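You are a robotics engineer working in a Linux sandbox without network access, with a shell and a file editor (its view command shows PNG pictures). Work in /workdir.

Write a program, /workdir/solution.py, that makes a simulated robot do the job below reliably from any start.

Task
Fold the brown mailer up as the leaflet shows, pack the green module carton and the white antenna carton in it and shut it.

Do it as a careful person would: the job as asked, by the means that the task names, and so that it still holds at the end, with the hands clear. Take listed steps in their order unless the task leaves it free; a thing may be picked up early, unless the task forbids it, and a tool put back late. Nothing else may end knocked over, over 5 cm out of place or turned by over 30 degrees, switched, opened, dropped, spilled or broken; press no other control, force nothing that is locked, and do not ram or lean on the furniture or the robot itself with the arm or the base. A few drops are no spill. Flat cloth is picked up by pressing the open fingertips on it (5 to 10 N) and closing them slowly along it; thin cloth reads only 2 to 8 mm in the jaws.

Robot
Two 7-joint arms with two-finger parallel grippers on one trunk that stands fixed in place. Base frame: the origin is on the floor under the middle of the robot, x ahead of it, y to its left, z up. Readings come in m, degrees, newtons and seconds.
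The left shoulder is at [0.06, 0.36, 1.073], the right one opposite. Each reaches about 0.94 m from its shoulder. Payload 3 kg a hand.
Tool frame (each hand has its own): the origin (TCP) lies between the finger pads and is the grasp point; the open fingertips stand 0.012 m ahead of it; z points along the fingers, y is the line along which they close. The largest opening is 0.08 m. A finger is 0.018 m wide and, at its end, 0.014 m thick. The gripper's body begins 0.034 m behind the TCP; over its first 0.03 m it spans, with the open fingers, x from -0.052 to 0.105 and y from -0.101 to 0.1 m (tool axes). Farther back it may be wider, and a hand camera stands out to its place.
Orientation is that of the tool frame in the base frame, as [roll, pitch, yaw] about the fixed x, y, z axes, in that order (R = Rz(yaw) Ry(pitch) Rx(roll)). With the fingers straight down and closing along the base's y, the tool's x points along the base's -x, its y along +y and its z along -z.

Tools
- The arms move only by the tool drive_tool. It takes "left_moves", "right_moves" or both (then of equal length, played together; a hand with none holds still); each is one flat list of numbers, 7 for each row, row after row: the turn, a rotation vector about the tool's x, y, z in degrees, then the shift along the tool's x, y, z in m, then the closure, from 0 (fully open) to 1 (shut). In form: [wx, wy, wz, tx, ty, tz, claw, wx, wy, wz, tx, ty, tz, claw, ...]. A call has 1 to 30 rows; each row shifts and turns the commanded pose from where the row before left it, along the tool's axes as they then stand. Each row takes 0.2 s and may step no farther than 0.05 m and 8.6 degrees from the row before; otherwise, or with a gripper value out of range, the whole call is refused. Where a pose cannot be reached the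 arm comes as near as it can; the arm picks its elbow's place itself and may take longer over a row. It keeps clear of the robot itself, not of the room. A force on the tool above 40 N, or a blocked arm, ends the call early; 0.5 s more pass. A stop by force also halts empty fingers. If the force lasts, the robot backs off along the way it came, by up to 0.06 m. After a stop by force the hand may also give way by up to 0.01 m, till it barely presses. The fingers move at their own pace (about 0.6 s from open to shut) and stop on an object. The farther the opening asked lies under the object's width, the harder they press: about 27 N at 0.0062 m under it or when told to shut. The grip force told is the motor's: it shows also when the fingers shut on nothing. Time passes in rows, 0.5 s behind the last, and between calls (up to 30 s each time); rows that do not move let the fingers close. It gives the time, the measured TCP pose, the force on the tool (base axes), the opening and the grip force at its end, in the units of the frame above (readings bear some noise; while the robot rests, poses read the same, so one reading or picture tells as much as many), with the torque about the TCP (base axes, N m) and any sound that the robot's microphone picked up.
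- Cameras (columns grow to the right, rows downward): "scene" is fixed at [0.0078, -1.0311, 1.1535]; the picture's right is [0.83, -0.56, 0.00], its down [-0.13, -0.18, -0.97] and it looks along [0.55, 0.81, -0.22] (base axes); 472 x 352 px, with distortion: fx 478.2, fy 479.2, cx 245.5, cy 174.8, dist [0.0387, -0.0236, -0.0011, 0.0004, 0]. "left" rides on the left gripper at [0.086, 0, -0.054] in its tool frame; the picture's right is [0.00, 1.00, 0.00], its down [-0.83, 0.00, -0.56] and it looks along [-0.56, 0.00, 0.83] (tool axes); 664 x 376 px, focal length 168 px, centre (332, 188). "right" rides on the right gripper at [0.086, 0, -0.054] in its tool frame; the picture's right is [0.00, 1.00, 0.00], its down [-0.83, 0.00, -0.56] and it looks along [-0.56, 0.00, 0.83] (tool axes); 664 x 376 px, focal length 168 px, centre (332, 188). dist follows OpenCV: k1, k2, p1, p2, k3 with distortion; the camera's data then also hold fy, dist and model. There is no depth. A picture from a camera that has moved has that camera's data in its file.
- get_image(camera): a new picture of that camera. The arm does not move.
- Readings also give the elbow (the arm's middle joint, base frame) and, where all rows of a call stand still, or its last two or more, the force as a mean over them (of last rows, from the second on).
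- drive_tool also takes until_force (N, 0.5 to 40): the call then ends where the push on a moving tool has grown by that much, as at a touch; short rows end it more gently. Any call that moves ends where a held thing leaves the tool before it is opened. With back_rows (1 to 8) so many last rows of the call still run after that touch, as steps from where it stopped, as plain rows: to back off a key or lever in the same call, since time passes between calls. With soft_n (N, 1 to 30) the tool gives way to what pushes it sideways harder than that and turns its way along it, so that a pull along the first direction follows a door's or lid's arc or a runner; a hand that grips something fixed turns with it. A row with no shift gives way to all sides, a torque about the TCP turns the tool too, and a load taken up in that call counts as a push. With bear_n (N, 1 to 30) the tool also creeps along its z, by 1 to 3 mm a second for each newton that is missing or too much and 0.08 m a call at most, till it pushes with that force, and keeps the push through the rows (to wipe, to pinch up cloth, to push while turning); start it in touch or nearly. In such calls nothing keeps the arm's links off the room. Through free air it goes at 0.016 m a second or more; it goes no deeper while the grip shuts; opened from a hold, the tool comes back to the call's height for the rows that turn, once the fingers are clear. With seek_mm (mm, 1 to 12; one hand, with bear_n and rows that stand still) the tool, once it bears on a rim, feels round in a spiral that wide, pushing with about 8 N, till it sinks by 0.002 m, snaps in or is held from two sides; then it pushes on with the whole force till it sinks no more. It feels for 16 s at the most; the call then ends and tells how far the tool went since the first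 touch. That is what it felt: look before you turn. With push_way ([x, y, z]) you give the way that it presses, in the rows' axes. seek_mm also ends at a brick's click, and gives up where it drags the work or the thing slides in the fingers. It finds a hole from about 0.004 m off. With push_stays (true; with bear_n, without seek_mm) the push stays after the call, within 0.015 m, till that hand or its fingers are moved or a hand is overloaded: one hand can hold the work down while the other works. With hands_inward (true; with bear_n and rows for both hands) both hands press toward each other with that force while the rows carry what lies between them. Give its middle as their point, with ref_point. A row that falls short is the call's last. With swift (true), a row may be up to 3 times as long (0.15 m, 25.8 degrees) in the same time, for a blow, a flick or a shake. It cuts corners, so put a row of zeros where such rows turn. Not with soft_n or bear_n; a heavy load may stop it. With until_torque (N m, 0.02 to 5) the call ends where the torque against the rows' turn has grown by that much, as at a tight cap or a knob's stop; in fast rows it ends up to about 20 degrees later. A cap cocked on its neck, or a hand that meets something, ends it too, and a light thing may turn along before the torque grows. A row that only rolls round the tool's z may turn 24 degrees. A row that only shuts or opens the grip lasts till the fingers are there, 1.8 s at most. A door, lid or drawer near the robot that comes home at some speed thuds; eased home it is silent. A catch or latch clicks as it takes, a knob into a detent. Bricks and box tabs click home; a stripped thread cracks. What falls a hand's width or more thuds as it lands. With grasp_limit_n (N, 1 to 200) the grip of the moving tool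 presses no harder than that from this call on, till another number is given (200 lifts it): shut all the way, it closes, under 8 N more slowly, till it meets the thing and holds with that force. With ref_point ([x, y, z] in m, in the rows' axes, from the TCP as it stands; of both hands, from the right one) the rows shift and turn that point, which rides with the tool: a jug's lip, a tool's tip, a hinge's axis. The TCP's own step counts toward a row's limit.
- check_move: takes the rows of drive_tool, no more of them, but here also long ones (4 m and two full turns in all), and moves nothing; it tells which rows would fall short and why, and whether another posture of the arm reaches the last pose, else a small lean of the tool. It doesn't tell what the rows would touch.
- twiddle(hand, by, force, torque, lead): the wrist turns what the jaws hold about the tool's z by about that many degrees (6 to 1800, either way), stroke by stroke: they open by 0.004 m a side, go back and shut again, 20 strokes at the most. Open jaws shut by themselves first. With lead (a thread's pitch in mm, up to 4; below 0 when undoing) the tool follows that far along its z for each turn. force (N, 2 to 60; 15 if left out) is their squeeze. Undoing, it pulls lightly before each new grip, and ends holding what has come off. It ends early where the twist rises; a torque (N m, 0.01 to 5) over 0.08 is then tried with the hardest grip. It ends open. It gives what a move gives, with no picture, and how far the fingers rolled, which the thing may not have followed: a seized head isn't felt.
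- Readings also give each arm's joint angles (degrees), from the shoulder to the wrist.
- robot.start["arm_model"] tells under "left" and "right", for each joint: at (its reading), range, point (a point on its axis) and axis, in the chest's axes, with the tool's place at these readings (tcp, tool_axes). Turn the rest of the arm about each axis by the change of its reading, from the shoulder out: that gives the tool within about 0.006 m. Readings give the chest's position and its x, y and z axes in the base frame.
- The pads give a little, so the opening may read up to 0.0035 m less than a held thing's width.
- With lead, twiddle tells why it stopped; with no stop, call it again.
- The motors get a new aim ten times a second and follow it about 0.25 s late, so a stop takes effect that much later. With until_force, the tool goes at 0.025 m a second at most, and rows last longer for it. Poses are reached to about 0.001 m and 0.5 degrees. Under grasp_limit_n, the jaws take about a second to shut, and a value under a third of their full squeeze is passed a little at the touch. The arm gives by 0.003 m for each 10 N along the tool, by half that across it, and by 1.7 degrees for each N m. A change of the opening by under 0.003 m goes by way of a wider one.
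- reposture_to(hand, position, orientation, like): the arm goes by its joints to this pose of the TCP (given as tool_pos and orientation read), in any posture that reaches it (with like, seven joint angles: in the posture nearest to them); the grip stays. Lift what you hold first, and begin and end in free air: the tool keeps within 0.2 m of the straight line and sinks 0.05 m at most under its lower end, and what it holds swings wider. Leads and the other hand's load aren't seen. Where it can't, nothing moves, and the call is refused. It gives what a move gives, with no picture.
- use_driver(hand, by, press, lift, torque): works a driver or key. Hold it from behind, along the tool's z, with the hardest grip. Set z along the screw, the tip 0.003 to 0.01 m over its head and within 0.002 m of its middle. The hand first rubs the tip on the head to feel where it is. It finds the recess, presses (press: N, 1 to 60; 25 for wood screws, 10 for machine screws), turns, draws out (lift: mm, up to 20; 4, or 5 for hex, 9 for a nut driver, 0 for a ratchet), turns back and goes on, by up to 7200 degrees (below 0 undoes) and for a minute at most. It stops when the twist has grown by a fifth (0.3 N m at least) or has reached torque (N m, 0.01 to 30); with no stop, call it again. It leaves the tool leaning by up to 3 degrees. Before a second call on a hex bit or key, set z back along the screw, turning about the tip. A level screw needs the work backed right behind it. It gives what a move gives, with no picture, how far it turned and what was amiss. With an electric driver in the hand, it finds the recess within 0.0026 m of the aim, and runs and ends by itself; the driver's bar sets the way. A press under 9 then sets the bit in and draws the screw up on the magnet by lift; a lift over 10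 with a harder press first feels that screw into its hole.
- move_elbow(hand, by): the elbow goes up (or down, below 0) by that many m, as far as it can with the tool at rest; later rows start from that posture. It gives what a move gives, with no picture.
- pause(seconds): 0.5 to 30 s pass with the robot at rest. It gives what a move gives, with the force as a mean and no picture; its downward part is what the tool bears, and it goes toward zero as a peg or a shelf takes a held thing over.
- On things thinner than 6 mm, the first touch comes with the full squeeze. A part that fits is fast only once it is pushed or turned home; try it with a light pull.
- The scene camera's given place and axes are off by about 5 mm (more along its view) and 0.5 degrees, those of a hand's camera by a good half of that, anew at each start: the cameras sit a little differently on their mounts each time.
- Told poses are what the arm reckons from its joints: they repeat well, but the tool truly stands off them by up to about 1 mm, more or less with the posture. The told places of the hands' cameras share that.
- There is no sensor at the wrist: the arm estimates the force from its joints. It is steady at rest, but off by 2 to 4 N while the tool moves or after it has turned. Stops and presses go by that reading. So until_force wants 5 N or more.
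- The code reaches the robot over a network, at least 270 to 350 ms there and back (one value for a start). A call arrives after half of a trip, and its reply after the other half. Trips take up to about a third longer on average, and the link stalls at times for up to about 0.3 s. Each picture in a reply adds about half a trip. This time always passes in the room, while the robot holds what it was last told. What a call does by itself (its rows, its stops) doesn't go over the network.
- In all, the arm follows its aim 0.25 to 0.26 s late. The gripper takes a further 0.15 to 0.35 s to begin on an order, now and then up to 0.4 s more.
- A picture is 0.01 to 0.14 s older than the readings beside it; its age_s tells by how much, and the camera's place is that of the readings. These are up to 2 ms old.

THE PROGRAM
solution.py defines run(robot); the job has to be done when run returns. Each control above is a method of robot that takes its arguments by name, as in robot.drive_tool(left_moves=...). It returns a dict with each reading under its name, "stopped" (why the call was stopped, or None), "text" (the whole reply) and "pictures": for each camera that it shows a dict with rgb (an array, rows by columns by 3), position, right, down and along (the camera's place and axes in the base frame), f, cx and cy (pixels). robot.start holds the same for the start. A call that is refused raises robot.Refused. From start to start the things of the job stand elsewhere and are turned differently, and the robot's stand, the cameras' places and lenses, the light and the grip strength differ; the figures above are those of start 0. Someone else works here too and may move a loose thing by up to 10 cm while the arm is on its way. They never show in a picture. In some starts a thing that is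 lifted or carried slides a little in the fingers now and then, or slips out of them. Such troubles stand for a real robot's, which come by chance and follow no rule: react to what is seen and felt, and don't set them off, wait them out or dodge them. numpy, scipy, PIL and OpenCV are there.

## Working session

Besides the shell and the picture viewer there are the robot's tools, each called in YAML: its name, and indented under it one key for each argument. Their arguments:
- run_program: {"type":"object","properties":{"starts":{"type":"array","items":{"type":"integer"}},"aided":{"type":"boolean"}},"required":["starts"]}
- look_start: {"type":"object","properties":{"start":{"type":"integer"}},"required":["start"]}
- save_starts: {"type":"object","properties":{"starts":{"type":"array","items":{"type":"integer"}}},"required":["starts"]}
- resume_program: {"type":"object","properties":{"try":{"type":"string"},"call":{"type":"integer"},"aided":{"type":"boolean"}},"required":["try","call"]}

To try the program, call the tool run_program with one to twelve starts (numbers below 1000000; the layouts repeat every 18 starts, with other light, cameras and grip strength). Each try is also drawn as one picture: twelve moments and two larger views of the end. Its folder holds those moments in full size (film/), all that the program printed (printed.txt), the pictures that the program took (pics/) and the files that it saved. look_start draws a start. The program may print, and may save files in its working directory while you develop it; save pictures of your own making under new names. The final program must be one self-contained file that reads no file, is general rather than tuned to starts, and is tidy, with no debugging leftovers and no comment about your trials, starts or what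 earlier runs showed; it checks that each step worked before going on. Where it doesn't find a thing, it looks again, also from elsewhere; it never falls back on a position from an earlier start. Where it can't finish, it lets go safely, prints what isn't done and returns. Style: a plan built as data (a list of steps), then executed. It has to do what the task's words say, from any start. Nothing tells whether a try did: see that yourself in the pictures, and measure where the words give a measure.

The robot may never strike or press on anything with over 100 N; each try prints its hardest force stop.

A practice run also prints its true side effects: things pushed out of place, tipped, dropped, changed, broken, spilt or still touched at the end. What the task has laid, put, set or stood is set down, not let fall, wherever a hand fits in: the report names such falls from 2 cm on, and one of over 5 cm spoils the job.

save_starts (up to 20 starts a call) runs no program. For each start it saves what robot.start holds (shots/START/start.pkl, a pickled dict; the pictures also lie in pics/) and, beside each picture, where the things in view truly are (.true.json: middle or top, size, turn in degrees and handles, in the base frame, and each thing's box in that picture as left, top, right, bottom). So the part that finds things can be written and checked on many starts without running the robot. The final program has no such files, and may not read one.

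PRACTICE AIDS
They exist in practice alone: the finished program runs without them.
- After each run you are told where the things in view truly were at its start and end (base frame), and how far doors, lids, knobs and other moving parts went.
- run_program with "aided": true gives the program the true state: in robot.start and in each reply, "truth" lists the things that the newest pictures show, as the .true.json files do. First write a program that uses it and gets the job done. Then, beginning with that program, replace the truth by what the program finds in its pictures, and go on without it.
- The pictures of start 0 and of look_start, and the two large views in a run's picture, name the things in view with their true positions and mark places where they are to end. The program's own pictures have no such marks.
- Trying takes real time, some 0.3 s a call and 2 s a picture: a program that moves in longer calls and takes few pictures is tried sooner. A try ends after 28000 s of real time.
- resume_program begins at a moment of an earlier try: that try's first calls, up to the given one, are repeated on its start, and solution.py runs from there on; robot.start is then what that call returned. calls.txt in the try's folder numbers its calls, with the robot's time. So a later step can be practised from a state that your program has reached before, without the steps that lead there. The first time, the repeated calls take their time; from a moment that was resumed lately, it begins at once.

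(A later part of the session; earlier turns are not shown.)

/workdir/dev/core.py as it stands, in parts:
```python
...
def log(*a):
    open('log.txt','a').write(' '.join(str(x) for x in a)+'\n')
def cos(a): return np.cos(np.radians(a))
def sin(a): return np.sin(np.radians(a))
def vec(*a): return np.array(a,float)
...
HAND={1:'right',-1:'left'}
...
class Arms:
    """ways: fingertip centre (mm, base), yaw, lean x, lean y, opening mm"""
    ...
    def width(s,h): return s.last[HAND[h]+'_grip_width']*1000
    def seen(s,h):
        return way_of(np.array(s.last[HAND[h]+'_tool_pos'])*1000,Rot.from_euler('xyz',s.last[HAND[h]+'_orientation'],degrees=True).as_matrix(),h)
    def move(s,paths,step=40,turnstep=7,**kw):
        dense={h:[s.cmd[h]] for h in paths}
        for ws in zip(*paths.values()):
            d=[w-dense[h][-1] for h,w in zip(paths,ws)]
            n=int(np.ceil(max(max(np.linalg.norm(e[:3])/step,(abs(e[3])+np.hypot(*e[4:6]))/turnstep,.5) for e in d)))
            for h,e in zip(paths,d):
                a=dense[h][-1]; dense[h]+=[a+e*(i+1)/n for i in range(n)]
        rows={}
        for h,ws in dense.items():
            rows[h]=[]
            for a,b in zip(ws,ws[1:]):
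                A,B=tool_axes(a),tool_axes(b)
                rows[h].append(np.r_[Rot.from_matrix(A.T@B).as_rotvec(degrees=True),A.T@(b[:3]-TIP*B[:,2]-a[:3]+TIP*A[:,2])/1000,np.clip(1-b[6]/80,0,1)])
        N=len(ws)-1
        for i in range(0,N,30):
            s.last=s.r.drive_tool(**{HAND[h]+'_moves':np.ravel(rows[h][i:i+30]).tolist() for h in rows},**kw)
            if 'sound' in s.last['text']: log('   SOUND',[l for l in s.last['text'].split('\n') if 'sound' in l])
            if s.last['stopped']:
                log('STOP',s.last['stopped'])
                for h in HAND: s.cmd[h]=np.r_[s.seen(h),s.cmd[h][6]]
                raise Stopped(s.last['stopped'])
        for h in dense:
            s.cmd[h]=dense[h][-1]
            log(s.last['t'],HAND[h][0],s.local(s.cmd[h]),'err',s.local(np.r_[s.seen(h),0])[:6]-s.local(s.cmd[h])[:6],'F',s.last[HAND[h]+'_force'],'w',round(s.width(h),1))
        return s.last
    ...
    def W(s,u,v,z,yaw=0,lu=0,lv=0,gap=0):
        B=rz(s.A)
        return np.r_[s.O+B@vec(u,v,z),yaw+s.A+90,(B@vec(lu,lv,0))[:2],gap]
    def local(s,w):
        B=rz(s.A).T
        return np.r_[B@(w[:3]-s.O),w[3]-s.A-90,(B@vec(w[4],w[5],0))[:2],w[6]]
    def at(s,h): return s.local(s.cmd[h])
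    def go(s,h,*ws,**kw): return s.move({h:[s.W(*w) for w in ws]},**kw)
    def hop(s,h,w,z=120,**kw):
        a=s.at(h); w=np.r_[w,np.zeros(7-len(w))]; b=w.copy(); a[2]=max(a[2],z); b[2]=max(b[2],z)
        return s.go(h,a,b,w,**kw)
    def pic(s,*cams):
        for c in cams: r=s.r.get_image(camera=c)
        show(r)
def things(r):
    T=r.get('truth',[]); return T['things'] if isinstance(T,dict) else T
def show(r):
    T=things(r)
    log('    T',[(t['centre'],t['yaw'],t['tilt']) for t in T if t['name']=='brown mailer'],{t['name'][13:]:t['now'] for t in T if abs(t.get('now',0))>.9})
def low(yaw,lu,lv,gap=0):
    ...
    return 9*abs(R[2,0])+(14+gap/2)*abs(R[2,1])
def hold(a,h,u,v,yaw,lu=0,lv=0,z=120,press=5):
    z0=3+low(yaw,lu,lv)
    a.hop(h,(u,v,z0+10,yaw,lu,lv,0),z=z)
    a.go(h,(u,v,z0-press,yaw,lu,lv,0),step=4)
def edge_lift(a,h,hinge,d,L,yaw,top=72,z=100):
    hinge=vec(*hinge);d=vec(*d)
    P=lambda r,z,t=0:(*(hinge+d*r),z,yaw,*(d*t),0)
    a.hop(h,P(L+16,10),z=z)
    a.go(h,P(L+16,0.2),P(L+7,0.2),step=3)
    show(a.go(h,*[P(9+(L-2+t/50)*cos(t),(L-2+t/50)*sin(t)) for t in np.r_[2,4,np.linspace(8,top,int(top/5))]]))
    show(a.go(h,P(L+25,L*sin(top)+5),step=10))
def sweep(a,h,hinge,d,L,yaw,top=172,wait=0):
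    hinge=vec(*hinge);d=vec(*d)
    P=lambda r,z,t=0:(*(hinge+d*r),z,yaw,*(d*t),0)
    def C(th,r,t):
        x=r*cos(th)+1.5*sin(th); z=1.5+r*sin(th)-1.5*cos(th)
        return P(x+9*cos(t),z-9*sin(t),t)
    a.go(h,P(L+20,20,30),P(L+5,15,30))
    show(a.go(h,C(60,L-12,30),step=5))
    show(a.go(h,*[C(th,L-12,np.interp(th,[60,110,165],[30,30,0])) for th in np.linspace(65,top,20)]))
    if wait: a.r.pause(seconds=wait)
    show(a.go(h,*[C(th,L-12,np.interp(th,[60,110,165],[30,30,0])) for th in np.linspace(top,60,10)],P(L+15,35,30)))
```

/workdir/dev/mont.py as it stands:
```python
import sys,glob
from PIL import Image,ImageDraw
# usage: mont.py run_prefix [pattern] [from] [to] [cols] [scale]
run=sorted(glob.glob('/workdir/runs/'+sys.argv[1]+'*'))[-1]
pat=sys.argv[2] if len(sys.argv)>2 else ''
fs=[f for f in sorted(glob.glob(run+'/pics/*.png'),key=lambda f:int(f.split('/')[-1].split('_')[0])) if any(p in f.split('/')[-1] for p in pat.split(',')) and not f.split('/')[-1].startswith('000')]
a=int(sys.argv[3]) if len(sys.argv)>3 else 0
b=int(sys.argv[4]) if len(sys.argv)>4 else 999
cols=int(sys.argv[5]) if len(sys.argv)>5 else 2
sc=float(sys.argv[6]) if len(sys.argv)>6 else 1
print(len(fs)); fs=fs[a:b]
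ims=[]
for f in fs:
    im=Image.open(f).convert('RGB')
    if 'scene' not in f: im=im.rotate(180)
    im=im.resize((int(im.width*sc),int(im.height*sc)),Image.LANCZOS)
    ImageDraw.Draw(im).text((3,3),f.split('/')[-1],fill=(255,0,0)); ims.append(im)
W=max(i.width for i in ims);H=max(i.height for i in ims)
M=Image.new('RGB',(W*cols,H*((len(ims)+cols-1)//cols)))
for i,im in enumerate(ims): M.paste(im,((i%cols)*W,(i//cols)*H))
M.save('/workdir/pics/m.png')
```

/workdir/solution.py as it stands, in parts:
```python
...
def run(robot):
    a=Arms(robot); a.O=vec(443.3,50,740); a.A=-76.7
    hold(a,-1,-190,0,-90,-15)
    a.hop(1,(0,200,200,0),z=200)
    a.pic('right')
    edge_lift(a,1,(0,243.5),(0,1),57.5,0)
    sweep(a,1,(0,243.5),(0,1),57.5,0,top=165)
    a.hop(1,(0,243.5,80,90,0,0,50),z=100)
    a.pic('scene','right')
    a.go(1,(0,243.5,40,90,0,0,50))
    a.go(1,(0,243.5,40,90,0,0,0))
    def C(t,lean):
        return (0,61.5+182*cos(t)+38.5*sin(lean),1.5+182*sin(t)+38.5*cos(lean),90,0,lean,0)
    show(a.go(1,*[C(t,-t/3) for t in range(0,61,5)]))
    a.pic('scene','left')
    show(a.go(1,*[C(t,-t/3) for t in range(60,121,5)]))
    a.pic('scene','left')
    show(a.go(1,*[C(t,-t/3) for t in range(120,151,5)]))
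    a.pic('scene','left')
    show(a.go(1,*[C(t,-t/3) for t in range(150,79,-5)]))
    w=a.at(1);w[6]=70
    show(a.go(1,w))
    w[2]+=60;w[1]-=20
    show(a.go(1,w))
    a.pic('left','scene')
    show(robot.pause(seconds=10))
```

View /workdir/pics/m.png

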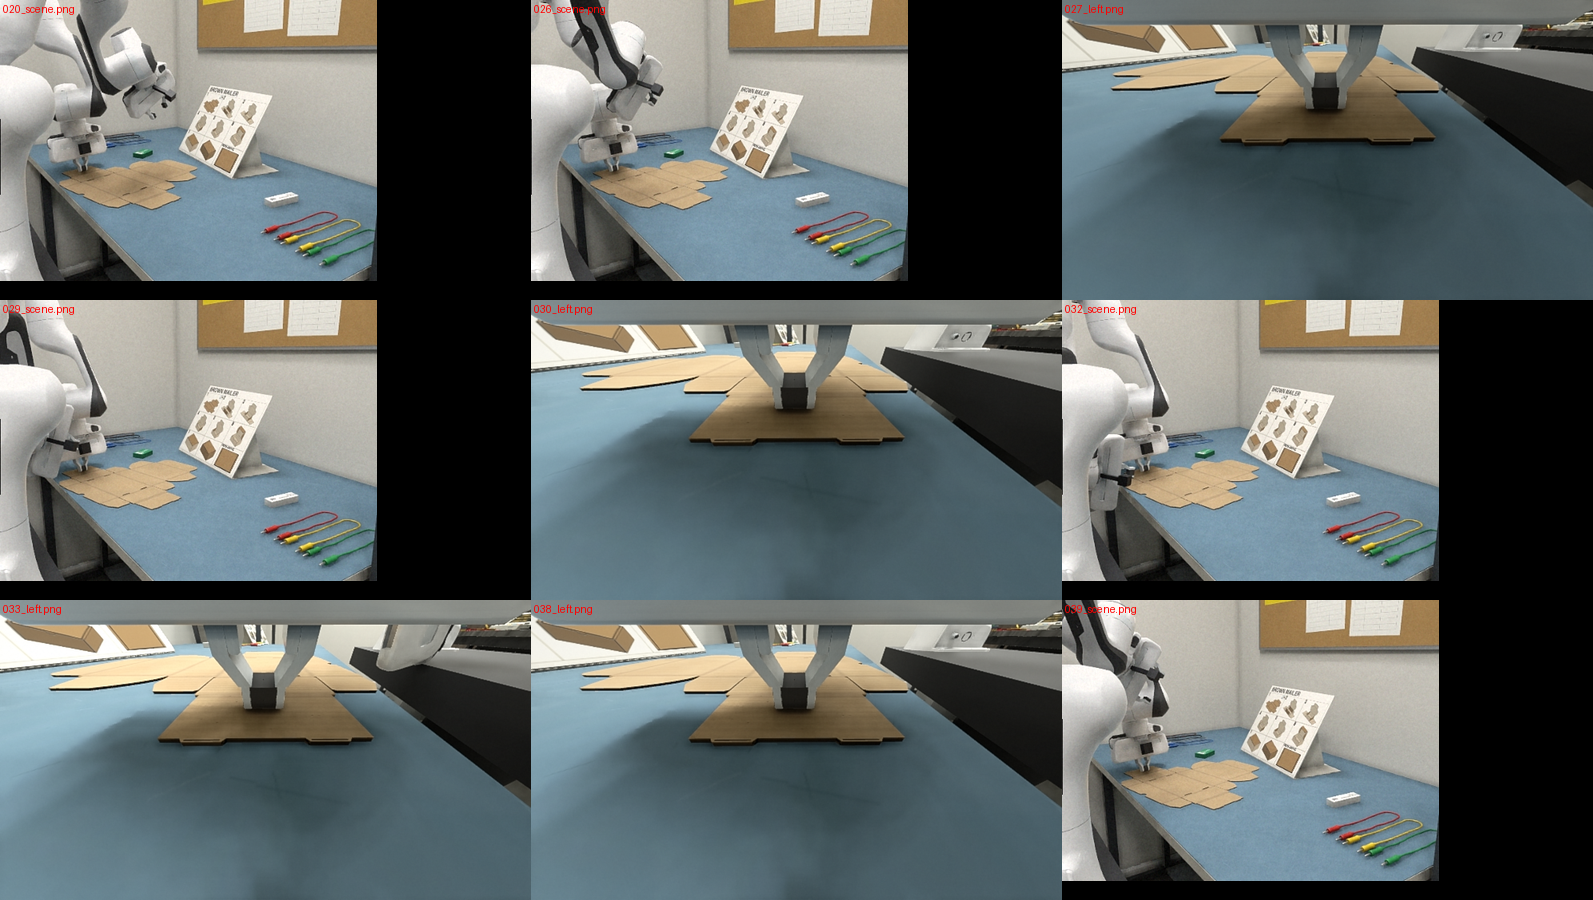

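```bash
cd /workdir
python3 - <<'E'
s=open('dev/core.py').read()
s=s.replace("""            if s.last['stopped']:
                log('STOP',s.last['stopped'])""","""            short=any(np.linalg.norm(s.seen(h)[:3]-dense[h][min(i+30,N)][:3])>14 for h in dense)
            if s.last['stopped'] or short or not s.last['text'].startswith('t:'):
                log('STOP',s.last['stopped'],[l for l in s.last['text'].split('\\n') if not l.startswith(('left_','right_','chest')) or 'joint' in l],[s.local(np.r_[s.seen(h),0]) for h in dense])""")
s=s.replace("""log(s.last['t'],HAND[h][0],s.local(s.cmd[h]),'err',s.local(np.r_[s.seen(h),0])[:6]-s.local(s.cmd[h])[:6],'F',s.last[HAND[h]+'_force'],'w',round(s.width(h),1))""",
"""e=s.local(np.r_[s.seen(h),0])[:6]-s.local(s.cmd[h])[:6]
            log(s.last['t'],HAND[h][0],' '.join('%.0f'%x for x in s.local(s.cmd[h])),*(['err',e] if abs(e).max()>1.2 else []),*(['w',round(s.width(h),1)] if abs(s.width(h)-s.cmd[h][6])>.4 else []))""")
s=s.replace("""log('    T',[(t['centre'],t['yaw'],t['tilt']) for t in T if t['name']=='brown mailer'],{t['name'][13:]:t['now'] for t in T if abs(t.get('now',0))>.9})""",
"""log('    T',*[(*t['centre'],t['yaw'],t['tilt']) for t in T if t['name']=='brown mailer'],' '.join(sorted(''.join(w[0] for w in t['name'][13:].split())+'=%.0f'%t['now'] for t in T if abs(t.get('now',0))>.9)))""")
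s+='''
FLAT={'':(0,0),'back wall':(0,92.7),'lid':(0,184),'tuck flap':(0,272.5),'front wall':(0,-92.7)}
PIV={'back wall':(0,61.5),'front wall':(0,-61.5)}
for n,k in (('left',-1),('right',1)):
    FLAT.update({n+' inner wall':(199.5*k,0),n+' outer wall':(129.7*k,0),n+' wall top':(164.7*k,0)}); PIV[n+' outer wall']=(98.3*k,0)
def true_pose(a,flat=False):
    T=things(a.r.pause(seconds=.5)); p=[];q=[]
    for t in T:
        if not t['name'].startswith('brown mailer'): continue
        n=t['name'][13:]
        if n in FLAT and (flat or n==''): p.append(complex(*FLAT[n])); q.append(complex(*t['centre'][:2])*1000)
        if n in PIV: p.append(complex(*PIV[n])); q.append(complex(*t['pivot'][:2])*1000)
    p=np.array(p);q=np.array(q); r=((q-q.mean())*np.conj(p-p.mean())).sum(); r/=abs(r); o=q.mean()-r*p.mean()
    a.O=vec(o.real,o.imag,740); a.A=(np.degrees(np.angle(r))+270)%360-270; log('pose',a.O,a.A,len(p))
def guarded(f):
    def run(robot):
        a=Arms(robot)
        try: f(a)
        except Stopped: a.pic('left','right','scene')
    return run
'''
open('dev/core.py','w').write(s)
E
cat > dev/r.sh <<'E'
#!/bin/bash
# show last run's log and montage
cd /workdir; R=$(ls runs | tail -1); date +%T; echo $R; tail -n ${N:-60} runs/$R/log.txt | cut -c1-${C:-330}; [ -n "$1" ] && python3 dev/mont.py $R "$@"
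E
chmod +x dev/r.sh
cat dev/core.py > solution.py; cat >> solution.py <<'E'
@guarded
def run(a):
    a.pic('left');true_pose(a,True)
    hold(a,-1,-190,-20,-90,0)
    a.hop(1,(0,200,200,0),z=200)
    a.pic('right')
    edge_lift(a,1,(0,243.5),(0,1),57.5,0)
    sweep(a,1,(0,243.5),(0,1),57.5,0,top=165)
    a.hop(1,(0,243.5,80,90,0,0,50),z=100)
    a.pic('scene','right')
    a.go(1,(0,243.5,40,90,0,0,50))
    a.go(1,(0,243.5,40,90,0,0,0))
    def C(t,lean):
        return (0,61.5+182*cos(t)+38.5*sin(lean),1.5+182*sin(t)+38.5*cos(lean),90,0,lean,0)
    show(a.go(1,*[C(t,-t/3) for t in range(0,61,5)]))
    a.pic('scene','left')
    show(a.go(1,*[C(t,-t/3) for t in range(60,121,5)]))
    a.pic('scene','left')
    show(a.go(1,*[C(t,-t/3) for t in range(120,151,5)]))
    a.pic('scene','left')
    show(a.go(1,*[C(t,-t/3) for t in range(150,79,-5)]))
    w=a.at(1);w[6]=70
    show(a.go(1,w))
    w[2]+=60;w[1]-=20
    show(a.go(1,w))
    a.pic('left','scene')
    show(a.r.pause(seconds=10))
E
sed -i 's/(0,200,200,0),z=200/(0,200,200,180),z=200/; s/57.5,0)/57.5,180)/; s/57.5,0,top/57.5,180,top/' solution.py; sed -i 's/P(L+20,20,30),P(L+5,15,30)/P(L+20,22,30),P(L+5,20,30)/' solution.py dev/core.py
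```

```text
(no output)
```

run_program:
  starts: [11]
  aided: true

```text
start 11: the program ran to its end; ended at 24 s after 12 calls; force stops 1, the hardest at 40 N; side effects: trial box left inner is still touched; picture: runs/010_start11/film.png
truly, at the start (base frame, m): brown mailer middle [0.557, 0.126, 0.741], turned -152.0 degrees; green module carton middle [0.462, 0.331, 0.749], turned 138.0 degrees; brown mailer inside top [0.559, 0.122, 0.743], turned -152.0 degrees; white antenna carton middle [0.419, -0.148, 0.749], turned -172.0 degrees; brown mailer front wall middle [0.514, 0.208, 0.741], turned to 0.0 degrees (shut 90.0, open 0.0); brown mailer left front ear middle [0.623, 0.264, 0.741], turned to -0.0 degrees (shut 90.0, open 0.0); brown mailer right back ear middle [0.491, -0.012, 0.741], turned to 0.0 degrees (shut 90.0, open 0.0); brown mailer right lid wing middle [0.546, -0.09, 0.741], turned to 0.0 degrees (shut 90.0, open 0.0); brown mailer right front ear middle [0.406, 0.15, 0.741], turned to -0.0 degrees (shut 90.0, open 0.0); brown mailer left outer wall middle [0.672, 0.186, 0.741], turned to 0.0 degrees (shut 90.0, open 0.0); brown mailer right wall top middle [0.411, 0.049, 0.741], turned to 0.0 degrees (shut 90.0, open 0.0); brown mailer right outer wall middle [0.442, 0.065, 0.741], turned to 0.0 degrees (shut 90.0, open 0.0); brown mailer left wall top middle [0.703, 0.203, 0.741], turned to 0.0 degrees (shut 90.0, open 0.0); brown mailer right inner wall middle [0.381, 0.033, 0.741], turned to 0.0 degrees (shut 90.0, open 0.0); blue test plug middle [0.609, 0.505, 0.746], turned 90.0 degrees; brown mailer back wall middle [0.6, 0.043, 0.741], turned to -0.0 degrees (shut 90.0, open 0.0)
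truly, at the end (base frame, m): brown mailer middle [0.554, 0.14, 0.742], turned -154.0 degrees; green module carton middle [0.462, 0.331, 0.749], turned 138.0 degrees; brown mailer inside top [0.556, 0.136, 0.743], turned -154.0 degrees; white antenna carton middle [0.419, -0.148, 0.749], turned -172.0 degrees; brown mailer left inner wall middle [0.733, 0.227, 0.742], turned to 0.2 degrees (shut 90.0, open 0.0); brown mailer left wall top middle [0.702, 0.212, 0.742], turned to -0.2 degrees (shut 90.0, open 0.0); brown mailer left outer wall middle [0.671, 0.197, 0.742], turned to 0.0 degrees (shut 90.0, open 0.0); brown mailer tuck flap middle [0.674, -0.105, 0.742], turned to 1.1 degrees (shut 90.0, open 0.0); brown mailer left front ear middle [0.624, 0.276, 0.742], turned to 0.4 degrees (shut 90.0, open 0.0); brown mailer left back ear middle [0.704, 0.111, 0.742], turned to 0.2 degrees (shut 90.0, open 0.0); brown mailer lid middle [0.635, -0.026, 0.742], turned to 0.0 degrees (shut 90.0, open 0.0); brown mailer left lid wing middle [0.735, 0.022, 0.742], turned to 0.2 degrees (shut 90.0, open 0.0); brown mailer right lid wing middle [0.537, -0.075, 0.742], turned to 0.2 degrees (shut 90.0, open 0.0); brown mailer front wall middle [0.513, 0.223, 0.742], turned to 0.2 degrees (shut 90.0, open 0.0); brown mailer back wall middle [0.595, 0.056, 0.742], turned to -0.0 degrees (shut 90.0, open 0.0); mailer leaflet middle [0.911, 0.136, 0.873], turned -95.0 degrees
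truly, parts that move: brown mailer front wall turns from 90 (shut) to 0 (open) degrees: 0 at the start, 0 to 0.2 on the way, 0.2 at the end; brown mailer left front ear turns from 90 (shut) to 0 (open) degrees: -0 at the start, -0 to 0.4 on the way, 0.4 at the end; brown mailer right back ear turns from 90 (shut) to 0 (open) degrees: 0 at the start, 0 to 0 on the way, 0 at the end; brown mailer right lid wing turns from 90 (shut) to 0 (open) degrees: 0 at the start, 0 to 0.2 on the way, 0.2 at the end; brown mailer right front ear turns from 90 (shut) to 0 (open) degrees: -0 at the start, -0 to -0 on the way, -0 at the end; brown mailer left outer wall turns from 90 (shut) to 0 (open) degrees: 0 at the start, 0 to 0 on the way, 0 at the end; brown mailer right wall top turns from 90 (shut) to 0 (open) degrees: 0 at the start, 0 to 0 on the way, 0 at the end; brown mailer right outer wall turns from 90 (shut) to 0 (open) degrees: 0 at the start, 0 to 0 on the way, 0 at the end
```

```bash
cd /workdir; dev/r.sh scene,left 0 99 3 .8
```

```text
00:52:20
010_start11
    T (0.557, 0.126, 0.741, -152.0, 0) 
pose [557.  125.7 740. ] -152.22196215576437 12
7.8 l -190 -20 13 -90 0 0 0
9.4 l -190 -20 -2 -90 0 0 0 err [-0.2  0.1  5.3  0.   0.1 -0.1]
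14.1 r 0 200 200 180 0 0 0
    T (0.557, 0.126, 0.742, -152.0, 0) 
17.0 r 0 317 10 180 0 0 0
19.2 r 0 308 0 180 0 0 0 err [ 1.4  2.   1.3 -0.3  0.1 -0.1]
STOP stopped in row 12 (left hand): the force on the tool passed its limit at 40 N (the readings are from after the stop); the commanded pose is now the measured one ['t: 22.3', 'left_joint angles: [-2.1, 48.9, 14.0, 96.0, -17.7, 37.0, -130.8]', 'right_joint angles: [13.5, 44.2, 6.3, 97.1, -7.4, 39.3, -93.8]', "right joints allo
    T (0.554, 0.14, 0.742, -154.0, 0) tf=1
3
```

```bash
cd /workdir; sed -i 's/hold(a,-1,-190,-20,-90,0)/hold(a,-1,0,-40,0,0,-10)/; s/^    a.go(1,(0,243.5,40,90,0,0,50))/    hold(a,-1,-195,-20,-90,0)\n&/' solution.py
```

```text
(no output)
```

run_program:
  starts: [11]
  aided: true

```text
start 11: the program ran to its end; ended at 59 s after 28 calls; force stops 0; side effects: trial box left inner is still touched; picture: runs/011_start11/film.png
truly, at the start (base frame, m): brown mailer middle [0.557, 0.126, 0.741], turned -152.0 degrees; green module carton middle [0.462, 0.331, 0.749], turned 138.0 degrees; brown mailer inside top [0.559, 0.122, 0.743], turned -152.0 degrees; white antenna carton middle [0.419, -0.148, 0.749], turned -172.0 degrees; brown mailer front wall middle [0.514, 0.208, 0.741], turned to 0.0 degrees (shut 90.0, open 0.0); brown mailer left front ear middle [0.623, 0.264, 0.741], turned to -0.0 degrees (shut 90.0, open 0.0); brown mailer right back ear middle [0.491, -0.012, 0.741], turned to 0.0 degrees (shut 90.0, open 0.0); brown mailer right lid wing middle [0.546, -0.09, 0.741], turned to 0.0 degrees (shut 90.0, open 0.0); brown mailer right front ear middle [0.406, 0.15, 0.741], turned to -0.0 degrees (shut 90.0, open 0.0); brown mailer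 left outer wall middle [0.672, 0.186, 0.741], turned to 0.0 degrees (shut 90.0, open 0.0); brown mailer right wall top middle [0.411, 0.049, 0.741], turned to 0.0 degrees (shut 90.0, open 0.0); brown mailer right outer wall middle [0.442, 0.065, 0.741], turned to 0.0 degrees (shut 90.0, open 0.0); brown mailer left wall top middle [0.703, 0.203, 0.741], turned to 0.0 degrees (shut 90.0, open 0.0); brown mailer right inner wall middle [0.381, 0.033, 0.741], turned to 0.0 degrees (shut 90.0, open 0.0); blue test plug middle [0.609, 0.505, 0.746], turned 90.0 degrees; brown mailer back wall middle [0.6, 0.043, 0.741], turned to -0.0 degrees (shut 90.0, open 0.0)
truly, at the end (base frame, m): brown mailer middle [0.556, 0.128, 0.742], turned -152.0 degrees; green module carton middle [0.462, 0.331, 0.749], turned 138.0 degrees; brown mailer inside top [0.558, 0.124, 0.743], turned -152.0 degrees; white antenna carton middle [0.419, -0.148, 0.749], turned -172.0 degrees; brown mailer left inner wall middle [0.733, 0.22, 0.741], turned to 0.1 degrees (shut 90.0, open 0.0); brown mailer left wall top middle [0.702, 0.204, 0.741], turned to -0.0 degrees (shut 90.0, open 0.0); brown mailer left outer wall middle [0.672, 0.188, 0.741], turned to -0.0 degrees (shut 90.0, open 0.0); brown mailer left front ear middle [0.622, 0.266, 0.742], turned to 0.0 degrees (shut 90.0, open 0.0); brown mailer left back ear middle [0.707, 0.103, 0.742], turned to 0.0 degrees (shut 90.0, open 0.0); brown mailer front wall middle [0.513, 0.21, 0.742], turned to 0.3 degrees (shut 90.0, open 0.0); mailer leaflet middle [0.911, 0.136, 0.873], turned -95.0 degrees; brown mailer left lid wing middle [0.74, 0.015, 0.742], turned to -0.0 degrees (shut 90.0, open 0.0); brown mailer back wall middle [0.599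, 0.045, 0.742], turned to -0.0 degrees (shut 90.0, open 0.0); brown mailer lid middle [0.642, -0.036, 0.742], turned to 0.1 degrees (shut 90.0, open 0.0); brown mailer right back ear middle [0.49, -0.01, 0.742], turned to 0.0 degrees (shut 90.0, open 0.0); brown mailer right lid wing middle [0.544, -0.088, 0.742], turned to -0.0 degrees (shut 90.0, open 0.0)
truly, parts that move: brown mailer front wall turns from 90 (shut) to 0 (open) degrees: 0 at the start, 0 to 0.3 on the way, 0.3 at the end; brown mailer left front ear turns from 90 (shut) to 0 (open) degrees: -0 at the start, -0 to -0 on the way, 0 at the end; brown mailer right back ear turns from 90 (shut) to 0 (open) degrees: 0 at the start, 0 to 0 on the way, 0 at the end; brown mailer right lid wing turns from 90 (shut) to 0 (open) degrees: 0 at the start, 0 to 0 on the way, -0 at the end; brown mailer right front ear turns from 90 (shut) to 0 (open) degrees: -0 at the start, -0 to -0 on the way, 0 at the end; brown mailer left outer wall turns from 90 (shut) to 0 (open) degrees: 0 at the start, 0 to 0.1 on the way, -0 at the end; brown mailer right wall top turns from 90 (shut) to 0 (open) degrees: 0 at the start, 0 to 0 on the way, -0 at the end; brown mailer right outer wall turns from 90 (shut) to 0 (open) degrees: 0 at the start, 0 to 0 on the way, 0 at the end
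```

```bash
cd /workdir; dev/r.sh scene,left 0 99 3 .8
```

```text
00:54:29
011_start11
    T (0.557, 0.126, 0.741, -152.0, 0) 
pose [557.  125.7 740. ] -152.22196215576437 12
5.5 l 0 -40 15 0 0 -10 0
7.1 l 0 -40 -0 0 0 -10 0 err [ 0.1  0.   5.1  0.  -0.1  0.2]
11.8 r 0 200 200 180 0 0 0
    T (0.557, 0.126, 0.741, -152.0, 0) 
14.6 r 0 317 10 180 0 0 0
16.8 r 0 308 0 180 0 0 0 err [ 0.5  2.3  1.3 -0.3 -0.  -0.2]
20.8 r -0 270 54 180 0 0 0
    T (0.556, 0.128, 0.741, -152.0, 0) 
22.8 r -0 326 60 180 0 0 0
    T (0.556, 0.128, 0.741, -152.0, 0) 
24.9 r 0 306 20 180 -0 30 0
27.1 r 0 275 36 180 -0 30 0
    T (0.556, 0.128, 0.741, -152.0, 0) 
31.9 r 0 209 15 180 0 0 0
    T (0.556, 0.128, 0.741, -152.0, 0) 
35.1 r 0 316 35 180 -0 30 0
    T (0.556, 0.128, 0.741, -152.0, 0) 
40.1 r -0 243 80 90 0 0 50
    T (0.556, 0.128, 0.741, -152.0, 0) 
46.3 l -195 -20 13 -90 0 0 0
47.9 l -195 -20 -2 -90 0 0 0 err [-0.4 -0.4  5.2 -0.1 -0.  -0. ]
49.0 r -0 243 40 90 0 0 50
50.9 r -0 243 40 90 0 0 0
54.4 r -0 139 195 90 0 -20 0
    T (0.556, 0.128, 0.742, -152.0, 0) 
    T (0.556, 0.128, 0.742, -152.0, 0) 
STOP None ['t: 57.1', 'left_joint angles: [-2.5, 49.5, 14.5, 95.0, -18.0, 37.7, -130.8]', 'right_joint angles: [56.3, 33.9, -15.3, 88.1, -18.1, 67.3, 23.3]', 'right hand out of reach, approached as far as the arm can: row 5 (row 5: the arm would meet the other arm; short by 0.009 m and 1.0 degrees)', "right joints allow a turn a
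    T (0.556, 0.128, 0.742, -152.0, 0) 
6
```

```bash
cd /workdir; python3 - <<'E'
s=open('dev/core.py').read()
a=s.index('def edge_lift'); b=s.index('def sweep')
s=s[:a]+'''def edge_lift(a,h,hinge,d,L,yaw,top=72,z=100,bite=1.8):
    hinge=vec(*hinge);d=vec(*d)
    P=lambda r,z,t=0:(*(hinge+d*r),z,yaw,*(d*t),0)
    now=lambda:a.local(np.r_[a.seen(h),0])
    a.hop(h,P(L+15,8),z=z)
    a.go(h,P(L+15,-2.5),step=2.5)
    z0=now()[2]; log('   table',z0)
    a.go(h,P(L+15,z0+.4))
    a.go(h,P(L+10,z0+.4),step=1.5)
    for r in np.arange(L+9,L,-1):
        a.go(h,P(r,z0+.4))
        e=(now()[:2]-hinge)@d; log('   edge',round(e-9,1),round(e-r,1),now()[2]-z0,a.last[HAND[h]+'_force'])
        if e-r>1.3: break
    hinge=hinge+d*(e-9-L)
    for ts in ([1,2],[4,6],[9,12],np.linspace(16,top,int(top/5))):
        show(a.go(h,*[P(9+(L-bite+t/60)*cos(t),z0+.4+(L-bite+t/60)*sin(t)) for t in ts]))
    show(a.go(h,P(L+25,L*sin(top)+5),step=10))
'''+s[b:]
s=s.replace("z=120,press=5","z=120,press=7")
open('dev/core.py','w').write(s)
t=open('solution.py').read(); t=t[t.index('@guarded\ndef run'):]
t=t[:t.index("    show(a.go(1,*[C(t,-t/3) for t in range(60")]+'''    show(a.go(1,*[C(t,-t/6) for t in range(60,111,5)]))
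    a.pic('scene','left')
    show(a.go(1,*[C(t,-t/6) for t in range(110,49,-5)]))
    w=a.at(1);w[6]=70
    show(a.go(1,w))
    w[2]+=60;w[1]+=10
    show(a.go(1,w))
    a.pic('left','scene')
    show(a.r.pause(seconds=10))
'''
t=t.replace('-t/3','-t/6').replace("    hold(a,-1,-195,-20,-90,0)\n","    hold(a,-1,0,-95,180,0,-30)\n").replace("(0,200,200,180),z=200","(0,280,150,180),z=200")
open('solution.py','w').write(s+t)
E
```

```text
(no output)
```

run_program:
  starts: [11]
  aided: true

```text
start 11: the program ran to its end; ended at 71 s after 37 calls; force stops 0; side effects: trial box front is still touched; picture: runs/012_start11/film.png
truly, at the start (base frame, m): brown mailer middle [0.557, 0.126, 0.741], turned -152.0 degrees; green module carton middle [0.462, 0.331, 0.749], turned 138.0 degrees; brown mailer inside top [0.559, 0.122, 0.743], turned -152.0 degrees; white antenna carton middle [0.419, -0.148, 0.749], turned -172.0 degrees; brown mailer front wall middle [0.514, 0.208, 0.741], turned to 0.0 degrees (shut 90.0, open 0.0); brown mailer left front ear middle [0.623, 0.264, 0.741], turned to -0.0 degrees (shut 90.0, open 0.0); brown mailer right back ear middle [0.491, -0.012, 0.741], turned to 0.0 degrees (shut 90.0, open 0.0); brown mailer right lid wing middle [0.546, -0.09, 0.741], turned to 0.0 degrees (shut 90.0, open 0.0); brown mailer right front ear middle [0.406, 0.15, 0.741], turned to -0.0 degrees (shut 90.0, open 0.0); brown mailer left outer wall middle [0.672, 0.186, 0.741], turned to 0.0 degrees (shut 90.0, open 0.0); brown mailer right wall top middle [0.411, 0.049, 0.741], turned to 0.0 degrees (shut 90.0, open 0.0); brown mailer right outer wall middle [0.442, 0.065, 0.741], turned to 0.0 degrees (shut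 90.0, open 0.0); brown mailer left wall top middle [0.703, 0.203, 0.741], turned to 0.0 degrees (shut 90.0, open 0.0); brown mailer right inner wall middle [0.381, 0.033, 0.741], turned to 0.0 degrees (shut 90.0, open 0.0); blue test plug middle [0.609, 0.505, 0.746], turned 90.0 degrees; brown mailer back wall middle [0.6, 0.043, 0.741], turned to -0.0 degrees (shut 90.0, open 0.0)
truly, at the end (base frame, m): brown mailer middle [0.557, 0.126, 0.742], turned -152.0 degrees; green module carton middle [0.462, 0.331, 0.749], turned 138.0 degrees; brown mailer inside top [0.559, 0.122, 0.743], turned -152.0 degrees; white antenna carton middle [0.419, -0.148, 0.749], turned -172.0 degrees; brown mailer front wall middle [0.514, 0.208, 0.741], turned to 0.0 degrees (shut 90.0, open 0.0); brown mailer right front ear middle [0.406, 0.15, 0.742], turned to 0.0 degrees (shut 90.0, open 0.0); brown mailer left front ear middle [0.623, 0.264, 0.742], turned to 0.0 degrees (shut 90.0, open 0.0); brown mailer right outer wall middle [0.442, 0.065, 0.742], turned to 0.0 degrees (shut 90.0, open 0.0); brown mailer left outer wall middle [0.673, 0.186, 0.742], turned to 0.0 degrees (shut 90.0, open 0.0); brown mailer right wall top middle [0.412, 0.049, 0.742], turned to -0.0 degrees (shut 90.0, open 0.0); brown mailer left wall top middle [0.703, 0.202, 0.742], turned to -0.0 degrees (shut 90.0, open 0.0); brown mailer back wall middle [0.601, 0.043, 0.742], turned to -0.0 degrees (shut 90.0, open 0.0); brown mailer right inner wall middle [0.381, 0.033, 0.742], turned to -0.0 degrees (shut 90.0, open 0.0); brown mailer left inner wall middle [0.734, 0.218, 0.742], turned to -0.0 degrees (shut 90.0, open 0.0); brown mailer right back ear middle [0.492, -0.012, 0.742], turned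 to 0.0 degrees (shut 90.0, open 0.0); brown mailer left back ear middle [0.708, 0.101, 0.742], turned to 0.0 degrees (shut 90.0, open 0.0)
truly, parts that move: brown mailer front wall turns from 90 (shut) to 0 (open) degrees: 0 at the start, 0 to 0 on the way, 0 at the end; brown mailer left front ear turns from 90 (shut) to 0 (open) degrees: -0 at the start, -0 to -0 on the way, 0 at the end; brown mailer right back ear turns from 90 (shut) to 0 (open) degrees: 0 at the start, 0 to 0 on the way, 0 at the end; brown mailer right lid wing turns from 90 (shut) to 0 (open) degrees: 0 at the start, 0 to 0 on the way, -0 at the end; brown mailer right front ear turns from 90 (shut) to 0 (open) degrees: -0 at the start, -0 to -0 on the way, 0 at the end; brown mailer left outer wall turns from 90 (shut) to 0 (open) degrees: 0 at the start, 0 to 0 on the way, 0 at the end; brown mailer right wall top turns from 90 (shut) to 0 (open) degrees: 0 at the start, 0 to 0 on the way, -0 at the end; brown mailer right outer wall turns from 90 (shut) to 0 (open) degrees: 0 at the start, 0 to 0 on the way, 0 at the end
```

```bash
cd /workdir; N=80 dev/r.sh scene,left 0 99 3 .8
```

```text
00:57:10
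012_start11
    T (0.557, 0.126, 0.741, -152.0, 0) 
pose [557.  125.7 740. ] -152.22196215576437 12
5.5 l 0 -40 15 0 0 -10 0
7.3 l 0 -40 -2 0 0 -10 0 err [-0.   0.1  7.1  0.   0.   0.2]
12.1 r -0 280 150 180 0 0 0
    T (0.557, 0.126, 0.741, -152.0, 0) 
14.7 r 0 316 8 180 0 0 0
16.5 r 0 316 -2 180 0 0 0 err [ 0.9  0.6  4.  -0.1  0.  -0. ]
   table 1.4999999999999996
17.6 r 0 316 2 180 0 0 0
19.2 r 0 311 2 180 0 0 0
20.2 r 0 310 2 180 0 0 0
   edge 57.8 0.3 0.4000731081065396 [0.1, 1.5, -0.7]
21.2 r 0 309 2 180 0 0 0 err [ 0.8  1.3  0.1 -0.2 -0.2 -0.1]
   edge 57.8 1.3 0.5000913850357165 [2.1, -0.5, -1.0]
22.2 r 0 308 2 180 0 0 0 err [ 0.8  2.3  0.1 -0.2 -0.2 -0.1]
   edge 57.8 2.3 0.5000913850357165 [2.1, -0.6, -1.2]
23.5 r -0 308 4 180 0 0 0 err [ 1.1  2.  -0.5 -0.2 -0.2 -0.1]
    T (0.557, 0.126, 0.741, -152.0, 0) 
24.7 r -0 308 8 180 0 0 0 err [ 1.2 -0.6 -0.1 -0.1 -0.2 -0.1]
    T (0.557, 0.126, 0.741, -152.0, 0) 
25.9 r 0 307 14 180 0 0 0
    T (0.557, 0.126, 0.741, -152.0, 0) 
29.5 r -0 270 56 180 0 0 0
    T (0.557, 0.126, 0.741, -152.0, 0) 
31.5 r 0 326 60 180 0 0 0
    T (0.557, 0.126, 0.741, -152.0, 0) 
33.5 r 0 306 20 180 -0 30 0
35.7 r 0 275 36 180 -0 30 0
    T (0.557, 0.126, 0.741, -152.0, 0) 
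40.5 r 0 209 15 180 0 0 0 err [ 1.5  0.4 -0.6 -0.3 -0.1  0. ]
    T (0.558, 0.126, 0.741, -152.0, 0) 
43.8 r 0 316 35 180 -0 30 0
    T (0.558, 0.126, 0.741, -152.0, 0) 
48.8 r -0 243 80 90 0 0 50
    T (0.558, 0.126, 0.741, -152.0, 0) 
58.5 l 0 -95 17 180 0 -30 0 err [   0.2   -0.     0.1 -360.1   -0.    -0.3]
60.3 l 0 -95 0 180 0 -30 0 err [   0.2    0.5    7.  -360.1    0.1   -0.4]
61.4 r -0 243 40 90 0 0 50
63.2 r -0 243 40 90 0 0 0 err [ 1.2  0.1 -1.2 -0.1  0.   0. ]
66.8 r 0 146 197 90 0 -10 0
    T (0.557, 0.126, 0.742, -152.0, 0) 
    T (0.557, 0.126, 0.742, -152.0, 0) 
STOP None ['t: 69.9', 'left_joint angles: [9.6, 27.7, 9.0, 135.2, 105.5, 17.5, 31.6]', 'right_joint angles: [50.8, 31.0, -10.2, 89.9, -9.6, 63.4, 18.9]', 'right hand out of reach, approached as far as the arm can: row 7 (row 7: the arm would meet the other arm; short by 0.014 m and 1.0 degrees)', "right joints allow a turn about
    T (0.557, 0.126, 0.742, -152.0, 0) 
6
```

```bash
cd /workdir; head -12 runs/012*/calls.txt | tr '\n' ';'; cat dev/core.py > solution.py; cat >> solution.py <<'E'
@guarded
def run(a):
    a.O=vec(557,125.7,740);a.A=-152.22
    a.cmd[-1][2]-=7
    a.cmd[1]=a.W(0,316,8,180)
    def S(r): log('      ',r['right_force'],{t['name'][13:]:t['now'] for t in things(r) if t['name'][13:] in('lid','tuck flap','back wall')})
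    a.pic('right')
    for bite in (2,3.5):
        a.go(1,(0,316,8,180));a.go(1,(0,316,1.5,180),step=2)
        S(a.go(1,(0,310.3-bite,1.5,180),step=2))
        for z in (2,2.5,3,4,5,6,8,12):
            S(a.go(1,(0,310.3-bite-(z-1.5)**2/116,z,180)))
        a.pic('right')
        a.go(1,(0,316,12,180))
E
```

```text
1 0.2 s get_image;2 1.7 s pause;3 5.5 s drive_tool;4 7.3 s drive_tool;5 12.1 s drive_tool;6 12.4 s get_image;7 14.7 s drive_tool;8 16.5 s drive_tool;9 17.6 s drive_tool;10 19.2 s drive_tool;11 20.2 s drive_tool;12 21.2 s drive_tool;
```

resume_program:
  try: "012_start11"
  call: 7
  aided: true

```text
start 11: the program ran to its end; ended at 43 s after 27 calls; force stops 0; side effects: trial box is still touched; picture: runs/013_start11/film.png
truly, at the start (base frame, m): brown mailer middle [0.557, 0.126, 0.741], turned -152.0 degrees; green module carton middle [0.462, 0.331, 0.749], turned 138.0 degrees; brown mailer inside top [0.559, 0.122, 0.743], turned -152.0 degrees; white antenna carton middle [0.419, -0.148, 0.749], turned -172.0 degrees; brown mailer front wall middle [0.514, 0.208, 0.741], turned to 0.0 degrees (shut 90.0, open 0.0); brown mailer left front ear middle [0.623, 0.264, 0.741], turned to -0.0 degrees (shut 90.0, open 0.0); brown mailer right back ear middle [0.491, -0.012, 0.741], turned to 0.0 degrees (shut 90.0, open 0.0); brown mailer right lid wing middle [0.546, -0.09, 0.741], turned to 0.0 degrees (shut 90.0, open 0.0); brown mailer right front ear middle [0.406, 0.15, 0.741], turned to -0.0 degrees (shut 90.0, open 0.0); brown mailer left outer wall middle [0.672, 0.186, 0.741], turned to 0.0 degrees (shut 90.0, open 0.0); brown mailer right wall top middle [0.411, 0.049, 0.741], turned to 0.0 degrees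 (shut 90.0, open 0.0); brown mailer right outer wall middle [0.442, 0.065, 0.741], turned to 0.0 degrees (shut 90.0, open 0.0); brown mailer left wall top middle [0.703, 0.203, 0.741], turned to 0.0 degrees (shut 90.0, open 0.0); brown mailer right inner wall middle [0.381, 0.033, 0.741], turned to 0.0 degrees (shut 90.0, open 0.0); blue test plug middle [0.609, 0.505, 0.746], turned 90.0 degrees; brown mailer back wall middle [0.6, 0.043, 0.741], turned to -0.0 degrees (shut 90.0, open 0.0)
truly, at the end (base frame, m): brown mailer middle [0.557, 0.126, 0.741], turned -152.0 degrees; green module carton middle [0.462, 0.331, 0.749], turned 138.0 degrees; brown mailer inside top [0.559, 0.122, 0.743], turned -152.0 degrees; white antenna carton middle [0.419, -0.148, 0.749], turned -172.0 degrees; brown mailer tuck flap middle [0.684, -0.115, 0.742], turned to -0.0 degrees (shut 90.0, open 0.0); brown mailer front wall middle [0.514, 0.208, 0.741], turned to 0.0 degrees (shut 90.0, open 0.0); brown mailer right front ear middle [0.406, 0.15, 0.742], turned to 0.0 degrees (shut 90.0, open 0.0); brown mailer lid middle [0.643, -0.038, 0.742], turned to 0.0 degrees (shut 90.0, open 0.0); brown mailer left front ear middle [0.623, 0.264, 0.742], turned to 0.0 degrees (shut 90.0, open 0.0); brown mailer back wall middle [0.601, 0.043, 0.742], turned to -0.0 degrees (shut 90.0, open 0.0); brown mailer right outer wall middle [0.442, 0.065, 0.742], turned to 0.0 degrees (shut 90.0, open 0.0); brown mailer left outer wall middle [0.673, 0.186, 0.742], turned to 0.0 degrees (shut 90.0, open 0.0); brown mailer right wall top middle [0.411, 0.049, 0.742], turned to -0.0 degrees (shut 90.0, open 0.0); brown mailer left wall top middle [0.703, 0.202, 0.742], turned to -0.0 degrees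 (shut 90.0, open 0.0); brown mailer right lid wing middle [0.546, -0.09, 0.742], turned to -0.0 degrees (shut 90.0, open 0.0); brown mailer left lid wing middle [0.741, 0.013, 0.742], turned to -0.0 degrees (shut 90.0, open 0.0)
truly, parts that move: brown mailer front wall turns from 90 (shut) to 0 (open) degrees: 0 at the start, 0 to 0 on the way, 0 at the end; brown mailer left front ear turns from 90 (shut) to 0 (open) degrees: -0 at the start, -0 to -0 on the way, 0 at the end; brown mailer right back ear turns from 90 (shut) to 0 (open) degrees: 0 at the start, 0 to 0 on the way, -0 at the end; brown mailer right lid wing turns from 90 (shut) to 0 (open) degrees: 0 at the start, 0 to 0 on the way, -0 at the end; brown mailer right front ear turns from 90 (shut) to 0 (open) degrees: -0 at the start, -0 to -0 on the way, 0 at the end; brown mailer left outer wall turns from 90 (shut) to 0 (open) degrees: 0 at the start, 0 to 0 on the way, 0 at the end; brown mailer right wall top turns from 90 (shut) to 0 (open) degrees: 0 at the start, 0 to 0 on the way, -0 at the end; brown mailer right outer wall turns from 90 (shut) to 0 (open) degrees: 0 at the start, 0 to 0 on the way, 0 at the end
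```

```bash
cd /workdir; N=80 dev/r.sh right 0 99 3 1
```

```text
00:59:28
013_start11
    T (0.557, 0.126, 0.741, -152.0, 0) 
16.2 r 0 316 8 180 0 0 0
17.8 r 0 316 2 180 0 0 0
19.5 r -0 308 2 180 0 0 0 err [ 1.3  2.   0.  -0.2 -0.3 -0.1]
       [0.0, -2.2, -0.8] {'tuck flap': -0.0, 'lid': 0.0, 'back wall': -0.0}
20.5 r 0 308 2 180 0 0 0 err [ 1.3  2.  -0.5 -0.2 -0.3 -0.1]
       [0.1, -1.9, -0.9] {'tuck flap': -0.0, 'lid': 0.0, 'back wall': -0.0}
21.5 r -0 308 2 180 0 0 0 err [ 1.2  2.1 -1.  -0.2 -0.3 -0.1]
       [0.3, -2.0, -1.0] {'tuck flap': -0.0, 'lid': 0.0, 'back wall': -0.0}
22.5 r -0 308 3 180 0 0 0 err [ 1.2  2.1 -0.5 -0.2 -0.2 -0.2]
       [1.6, -2.6, -1.7] {'tuck flap': 0.0, 'lid': 0.2, 'back wall': 0.0}
23.5 r -0 308 4 180 0 0 0 err [ 1.3  2.2 -0.4 -0.2 -0.2 -0.1]
       [2.6, -1.4, -2.0] {'tuck flap': 0.0, 'lid': 0.4, 'back wall': 0.2}
24.5 r -0 308 5 180 0 0 0 err [ 1.3  2.2 -0.5 -0.2 -0.2 -0.2]
       [1.9, -3.1, -1.8] {'tuck flap': 0.0, 'lid': 0.5, 'back wall': 0.3}
25.5 r 0 308 6 180 0 0 0 err [ 1.3  2.2 -0.7 -0.2 -0.2 -0.2]
       [1.8, -2.9, -1.7] {'tuck flap': 0.0, 'lid': 0.6, 'back wall': 0.4}
26.5 r 0 308 8 180 0 0 0 err [ 1.6  2.2 -0.5 -0.2 -0.2 -0.2]
       [1.8, -3.0, -2.0] {'tuck flap': 0.0, 'lid': 0.9, 'back wall': 0.7}
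27.5 r 0 307 12 180 0 0 0 err [ 1.4  2.9  0.3 -0.2 -0.2 -0.2]
       [1.4, -3.1, -1.9] {'tuck flap': 0.0, 'lid': 1.5, 'back wall': 1.4}
    T (0.557, 0.126, 0.741, -152.0, 0) bw=1 l=2
29.0 r 0 316 12 180 0 0 0 err [ 1.5 -0.3 -0.2 -0.1 -0.2  0. ]
30.0 r 0 316 8 180 0 0 0
31.7 r 0 316 2 180 0 0 0 err [ 1.5  0.4  0.1 -0.1 -0.2  0. ]
33.5 r 0 307 2 180 0 0 0 err [ 1.1  3.6  0.6 -0.3 -0.1 -0.2]
       [5.1, -3.2, -1.5] {'tuck flap': -0.0, 'lid': 0.2, 'back wall': -0.0}
34.5 r 0 307 2 180 0 0 0 err [ 1.1  3.7  0.1 -0.3 -0.1 -0.2]
       [5.0, -3.3, -1.4] {'tuck flap': -0.0, 'lid': 0.2, 'back wall': -0.0}
35.5 r -0 307 2 180 0 0 0 err [ 1.2  3.7  0.  -0.3 -0.1 -0.2]
       [5.4, -3.2, -1.3] {'tuck flap': -0.0, 'lid': 0.2, 'back wall': 0.0}
36.5 r 0 307 3 180 0 0 0 err [ 1.3  3.7 -0.4 -0.3 -0.2 -0.2]
       [4.5, -4.8, -1.5] {'tuck flap': -0.0, 'lid': 0.3, 'back wall': 0.0}
37.5 r 0 307 4 180 0 0 0 err [ 1.   3.7 -0.6 -0.3 -0.2 -0.3]
       [4.7, -4.8, -1.7] {'tuck flap': -0.0, 'lid': 0.4, 'back wall': 0.2}
38.5 r -0 307 5 180 0 0 0 err [ 1.2  3.6 -0.3 -0.3 -0.2 -0.3]
       [4.4, -4.9, -1.6] {'tuck flap': -0.0, 'lid': 0.6, 'back wall': 0.3}
39.5 r -0 307 6 180 0 0 0 err [ 1.2  3.7 -0.1 -0.3 -0.2 -0.3]
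       [4.3, -4.9, -1.2] {'tuck flap': -0.0, 'lid': 0.7, 'back wall': 0.5}
40.7 r -0 306 8 180 0 0 0 err [ 1.3  3.8 -0.1 -0.3 -0.2 -0.3]
       [4.1, -4.9, -1.1] {'tuck flap': -0.0, 'lid': 1.0, 'back wall': 0.8}
41.7 r 0 306 12 180 0 0 0 err [ 1.2  4.2  0.1 -0.3 -0.2 -0.3]
       [3.9, -4.7, -1.5] {'tuck flap': -0.0, 'lid': 1.6, 'back wall': 1.3}
    T (0.557, 0.126, 0.741, -152.0, 0) bw=1 l=2
43.2 r 0 316 12 180 0 0 0
3
```

```bash
cd /workdir
python3 - <<'E'
s=open('dev/core.py').read()
s=s.replace("z0+.4","z0-.1")
s=s.replace("; log('   edge',round(e-9,1),round(e-r,1),now()[2]-z0,a.last[HAND[h]+'_force'])","")
s=s.replace("for ts in ([1,2],[4,6],[9,12],np.linspace(16,top,int(top/5))):","for ts in [np.r_[1,2,4,6,9,12,np.linspace(16,top,int(top/5))]]:")
s=s.replace("bite=1.8","bite=2.2")
open('dev/core.py','w').write(s)
E
cat dev/core.py > solution.py; cat >> solution.py <<'E'
@guarded
def run(a):
    a.pic('left');true_pose(a,True)
    hold(a,-1,0,135,0,0,-20)
    a.hop(1,(0,300,150,180),z=200)
    a.pic('right')
    edge_lift(a,1,(0,243.5),(0,1),57.5,180)
    hold(a,-1,0,-40,0,0,-15,z=30)
    sweep(a,1,(0,243.5),(0,1),57.5,180,top=170)
    a.pic('scene','right')
    # push it back open
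    a.hop(1,(0,243.5-30,45,180),z=90)
    for lo in (70,45,20,3):
        show(a.go(1,*[(0,243.5+45*cos(t)-1.5*sin(t)-9,1.5+45*sin(t)+1.5*cos(t),180) for t in np.linspace(110,lo,12)]))
        log(a.r.pause(seconds=2)['right_force'])
        show(a.go(1,*[(0,243.5+45*cos(t)-1.5*sin(t)-9,1.5+45*sin(t)+1.5*cos(t),180) for t in np.linspace(lo,110,12)]))
        log(a.r.pause(seconds=2)['right_force'])
    a.pic('scene','right')
E
```

```text
(no output)
```

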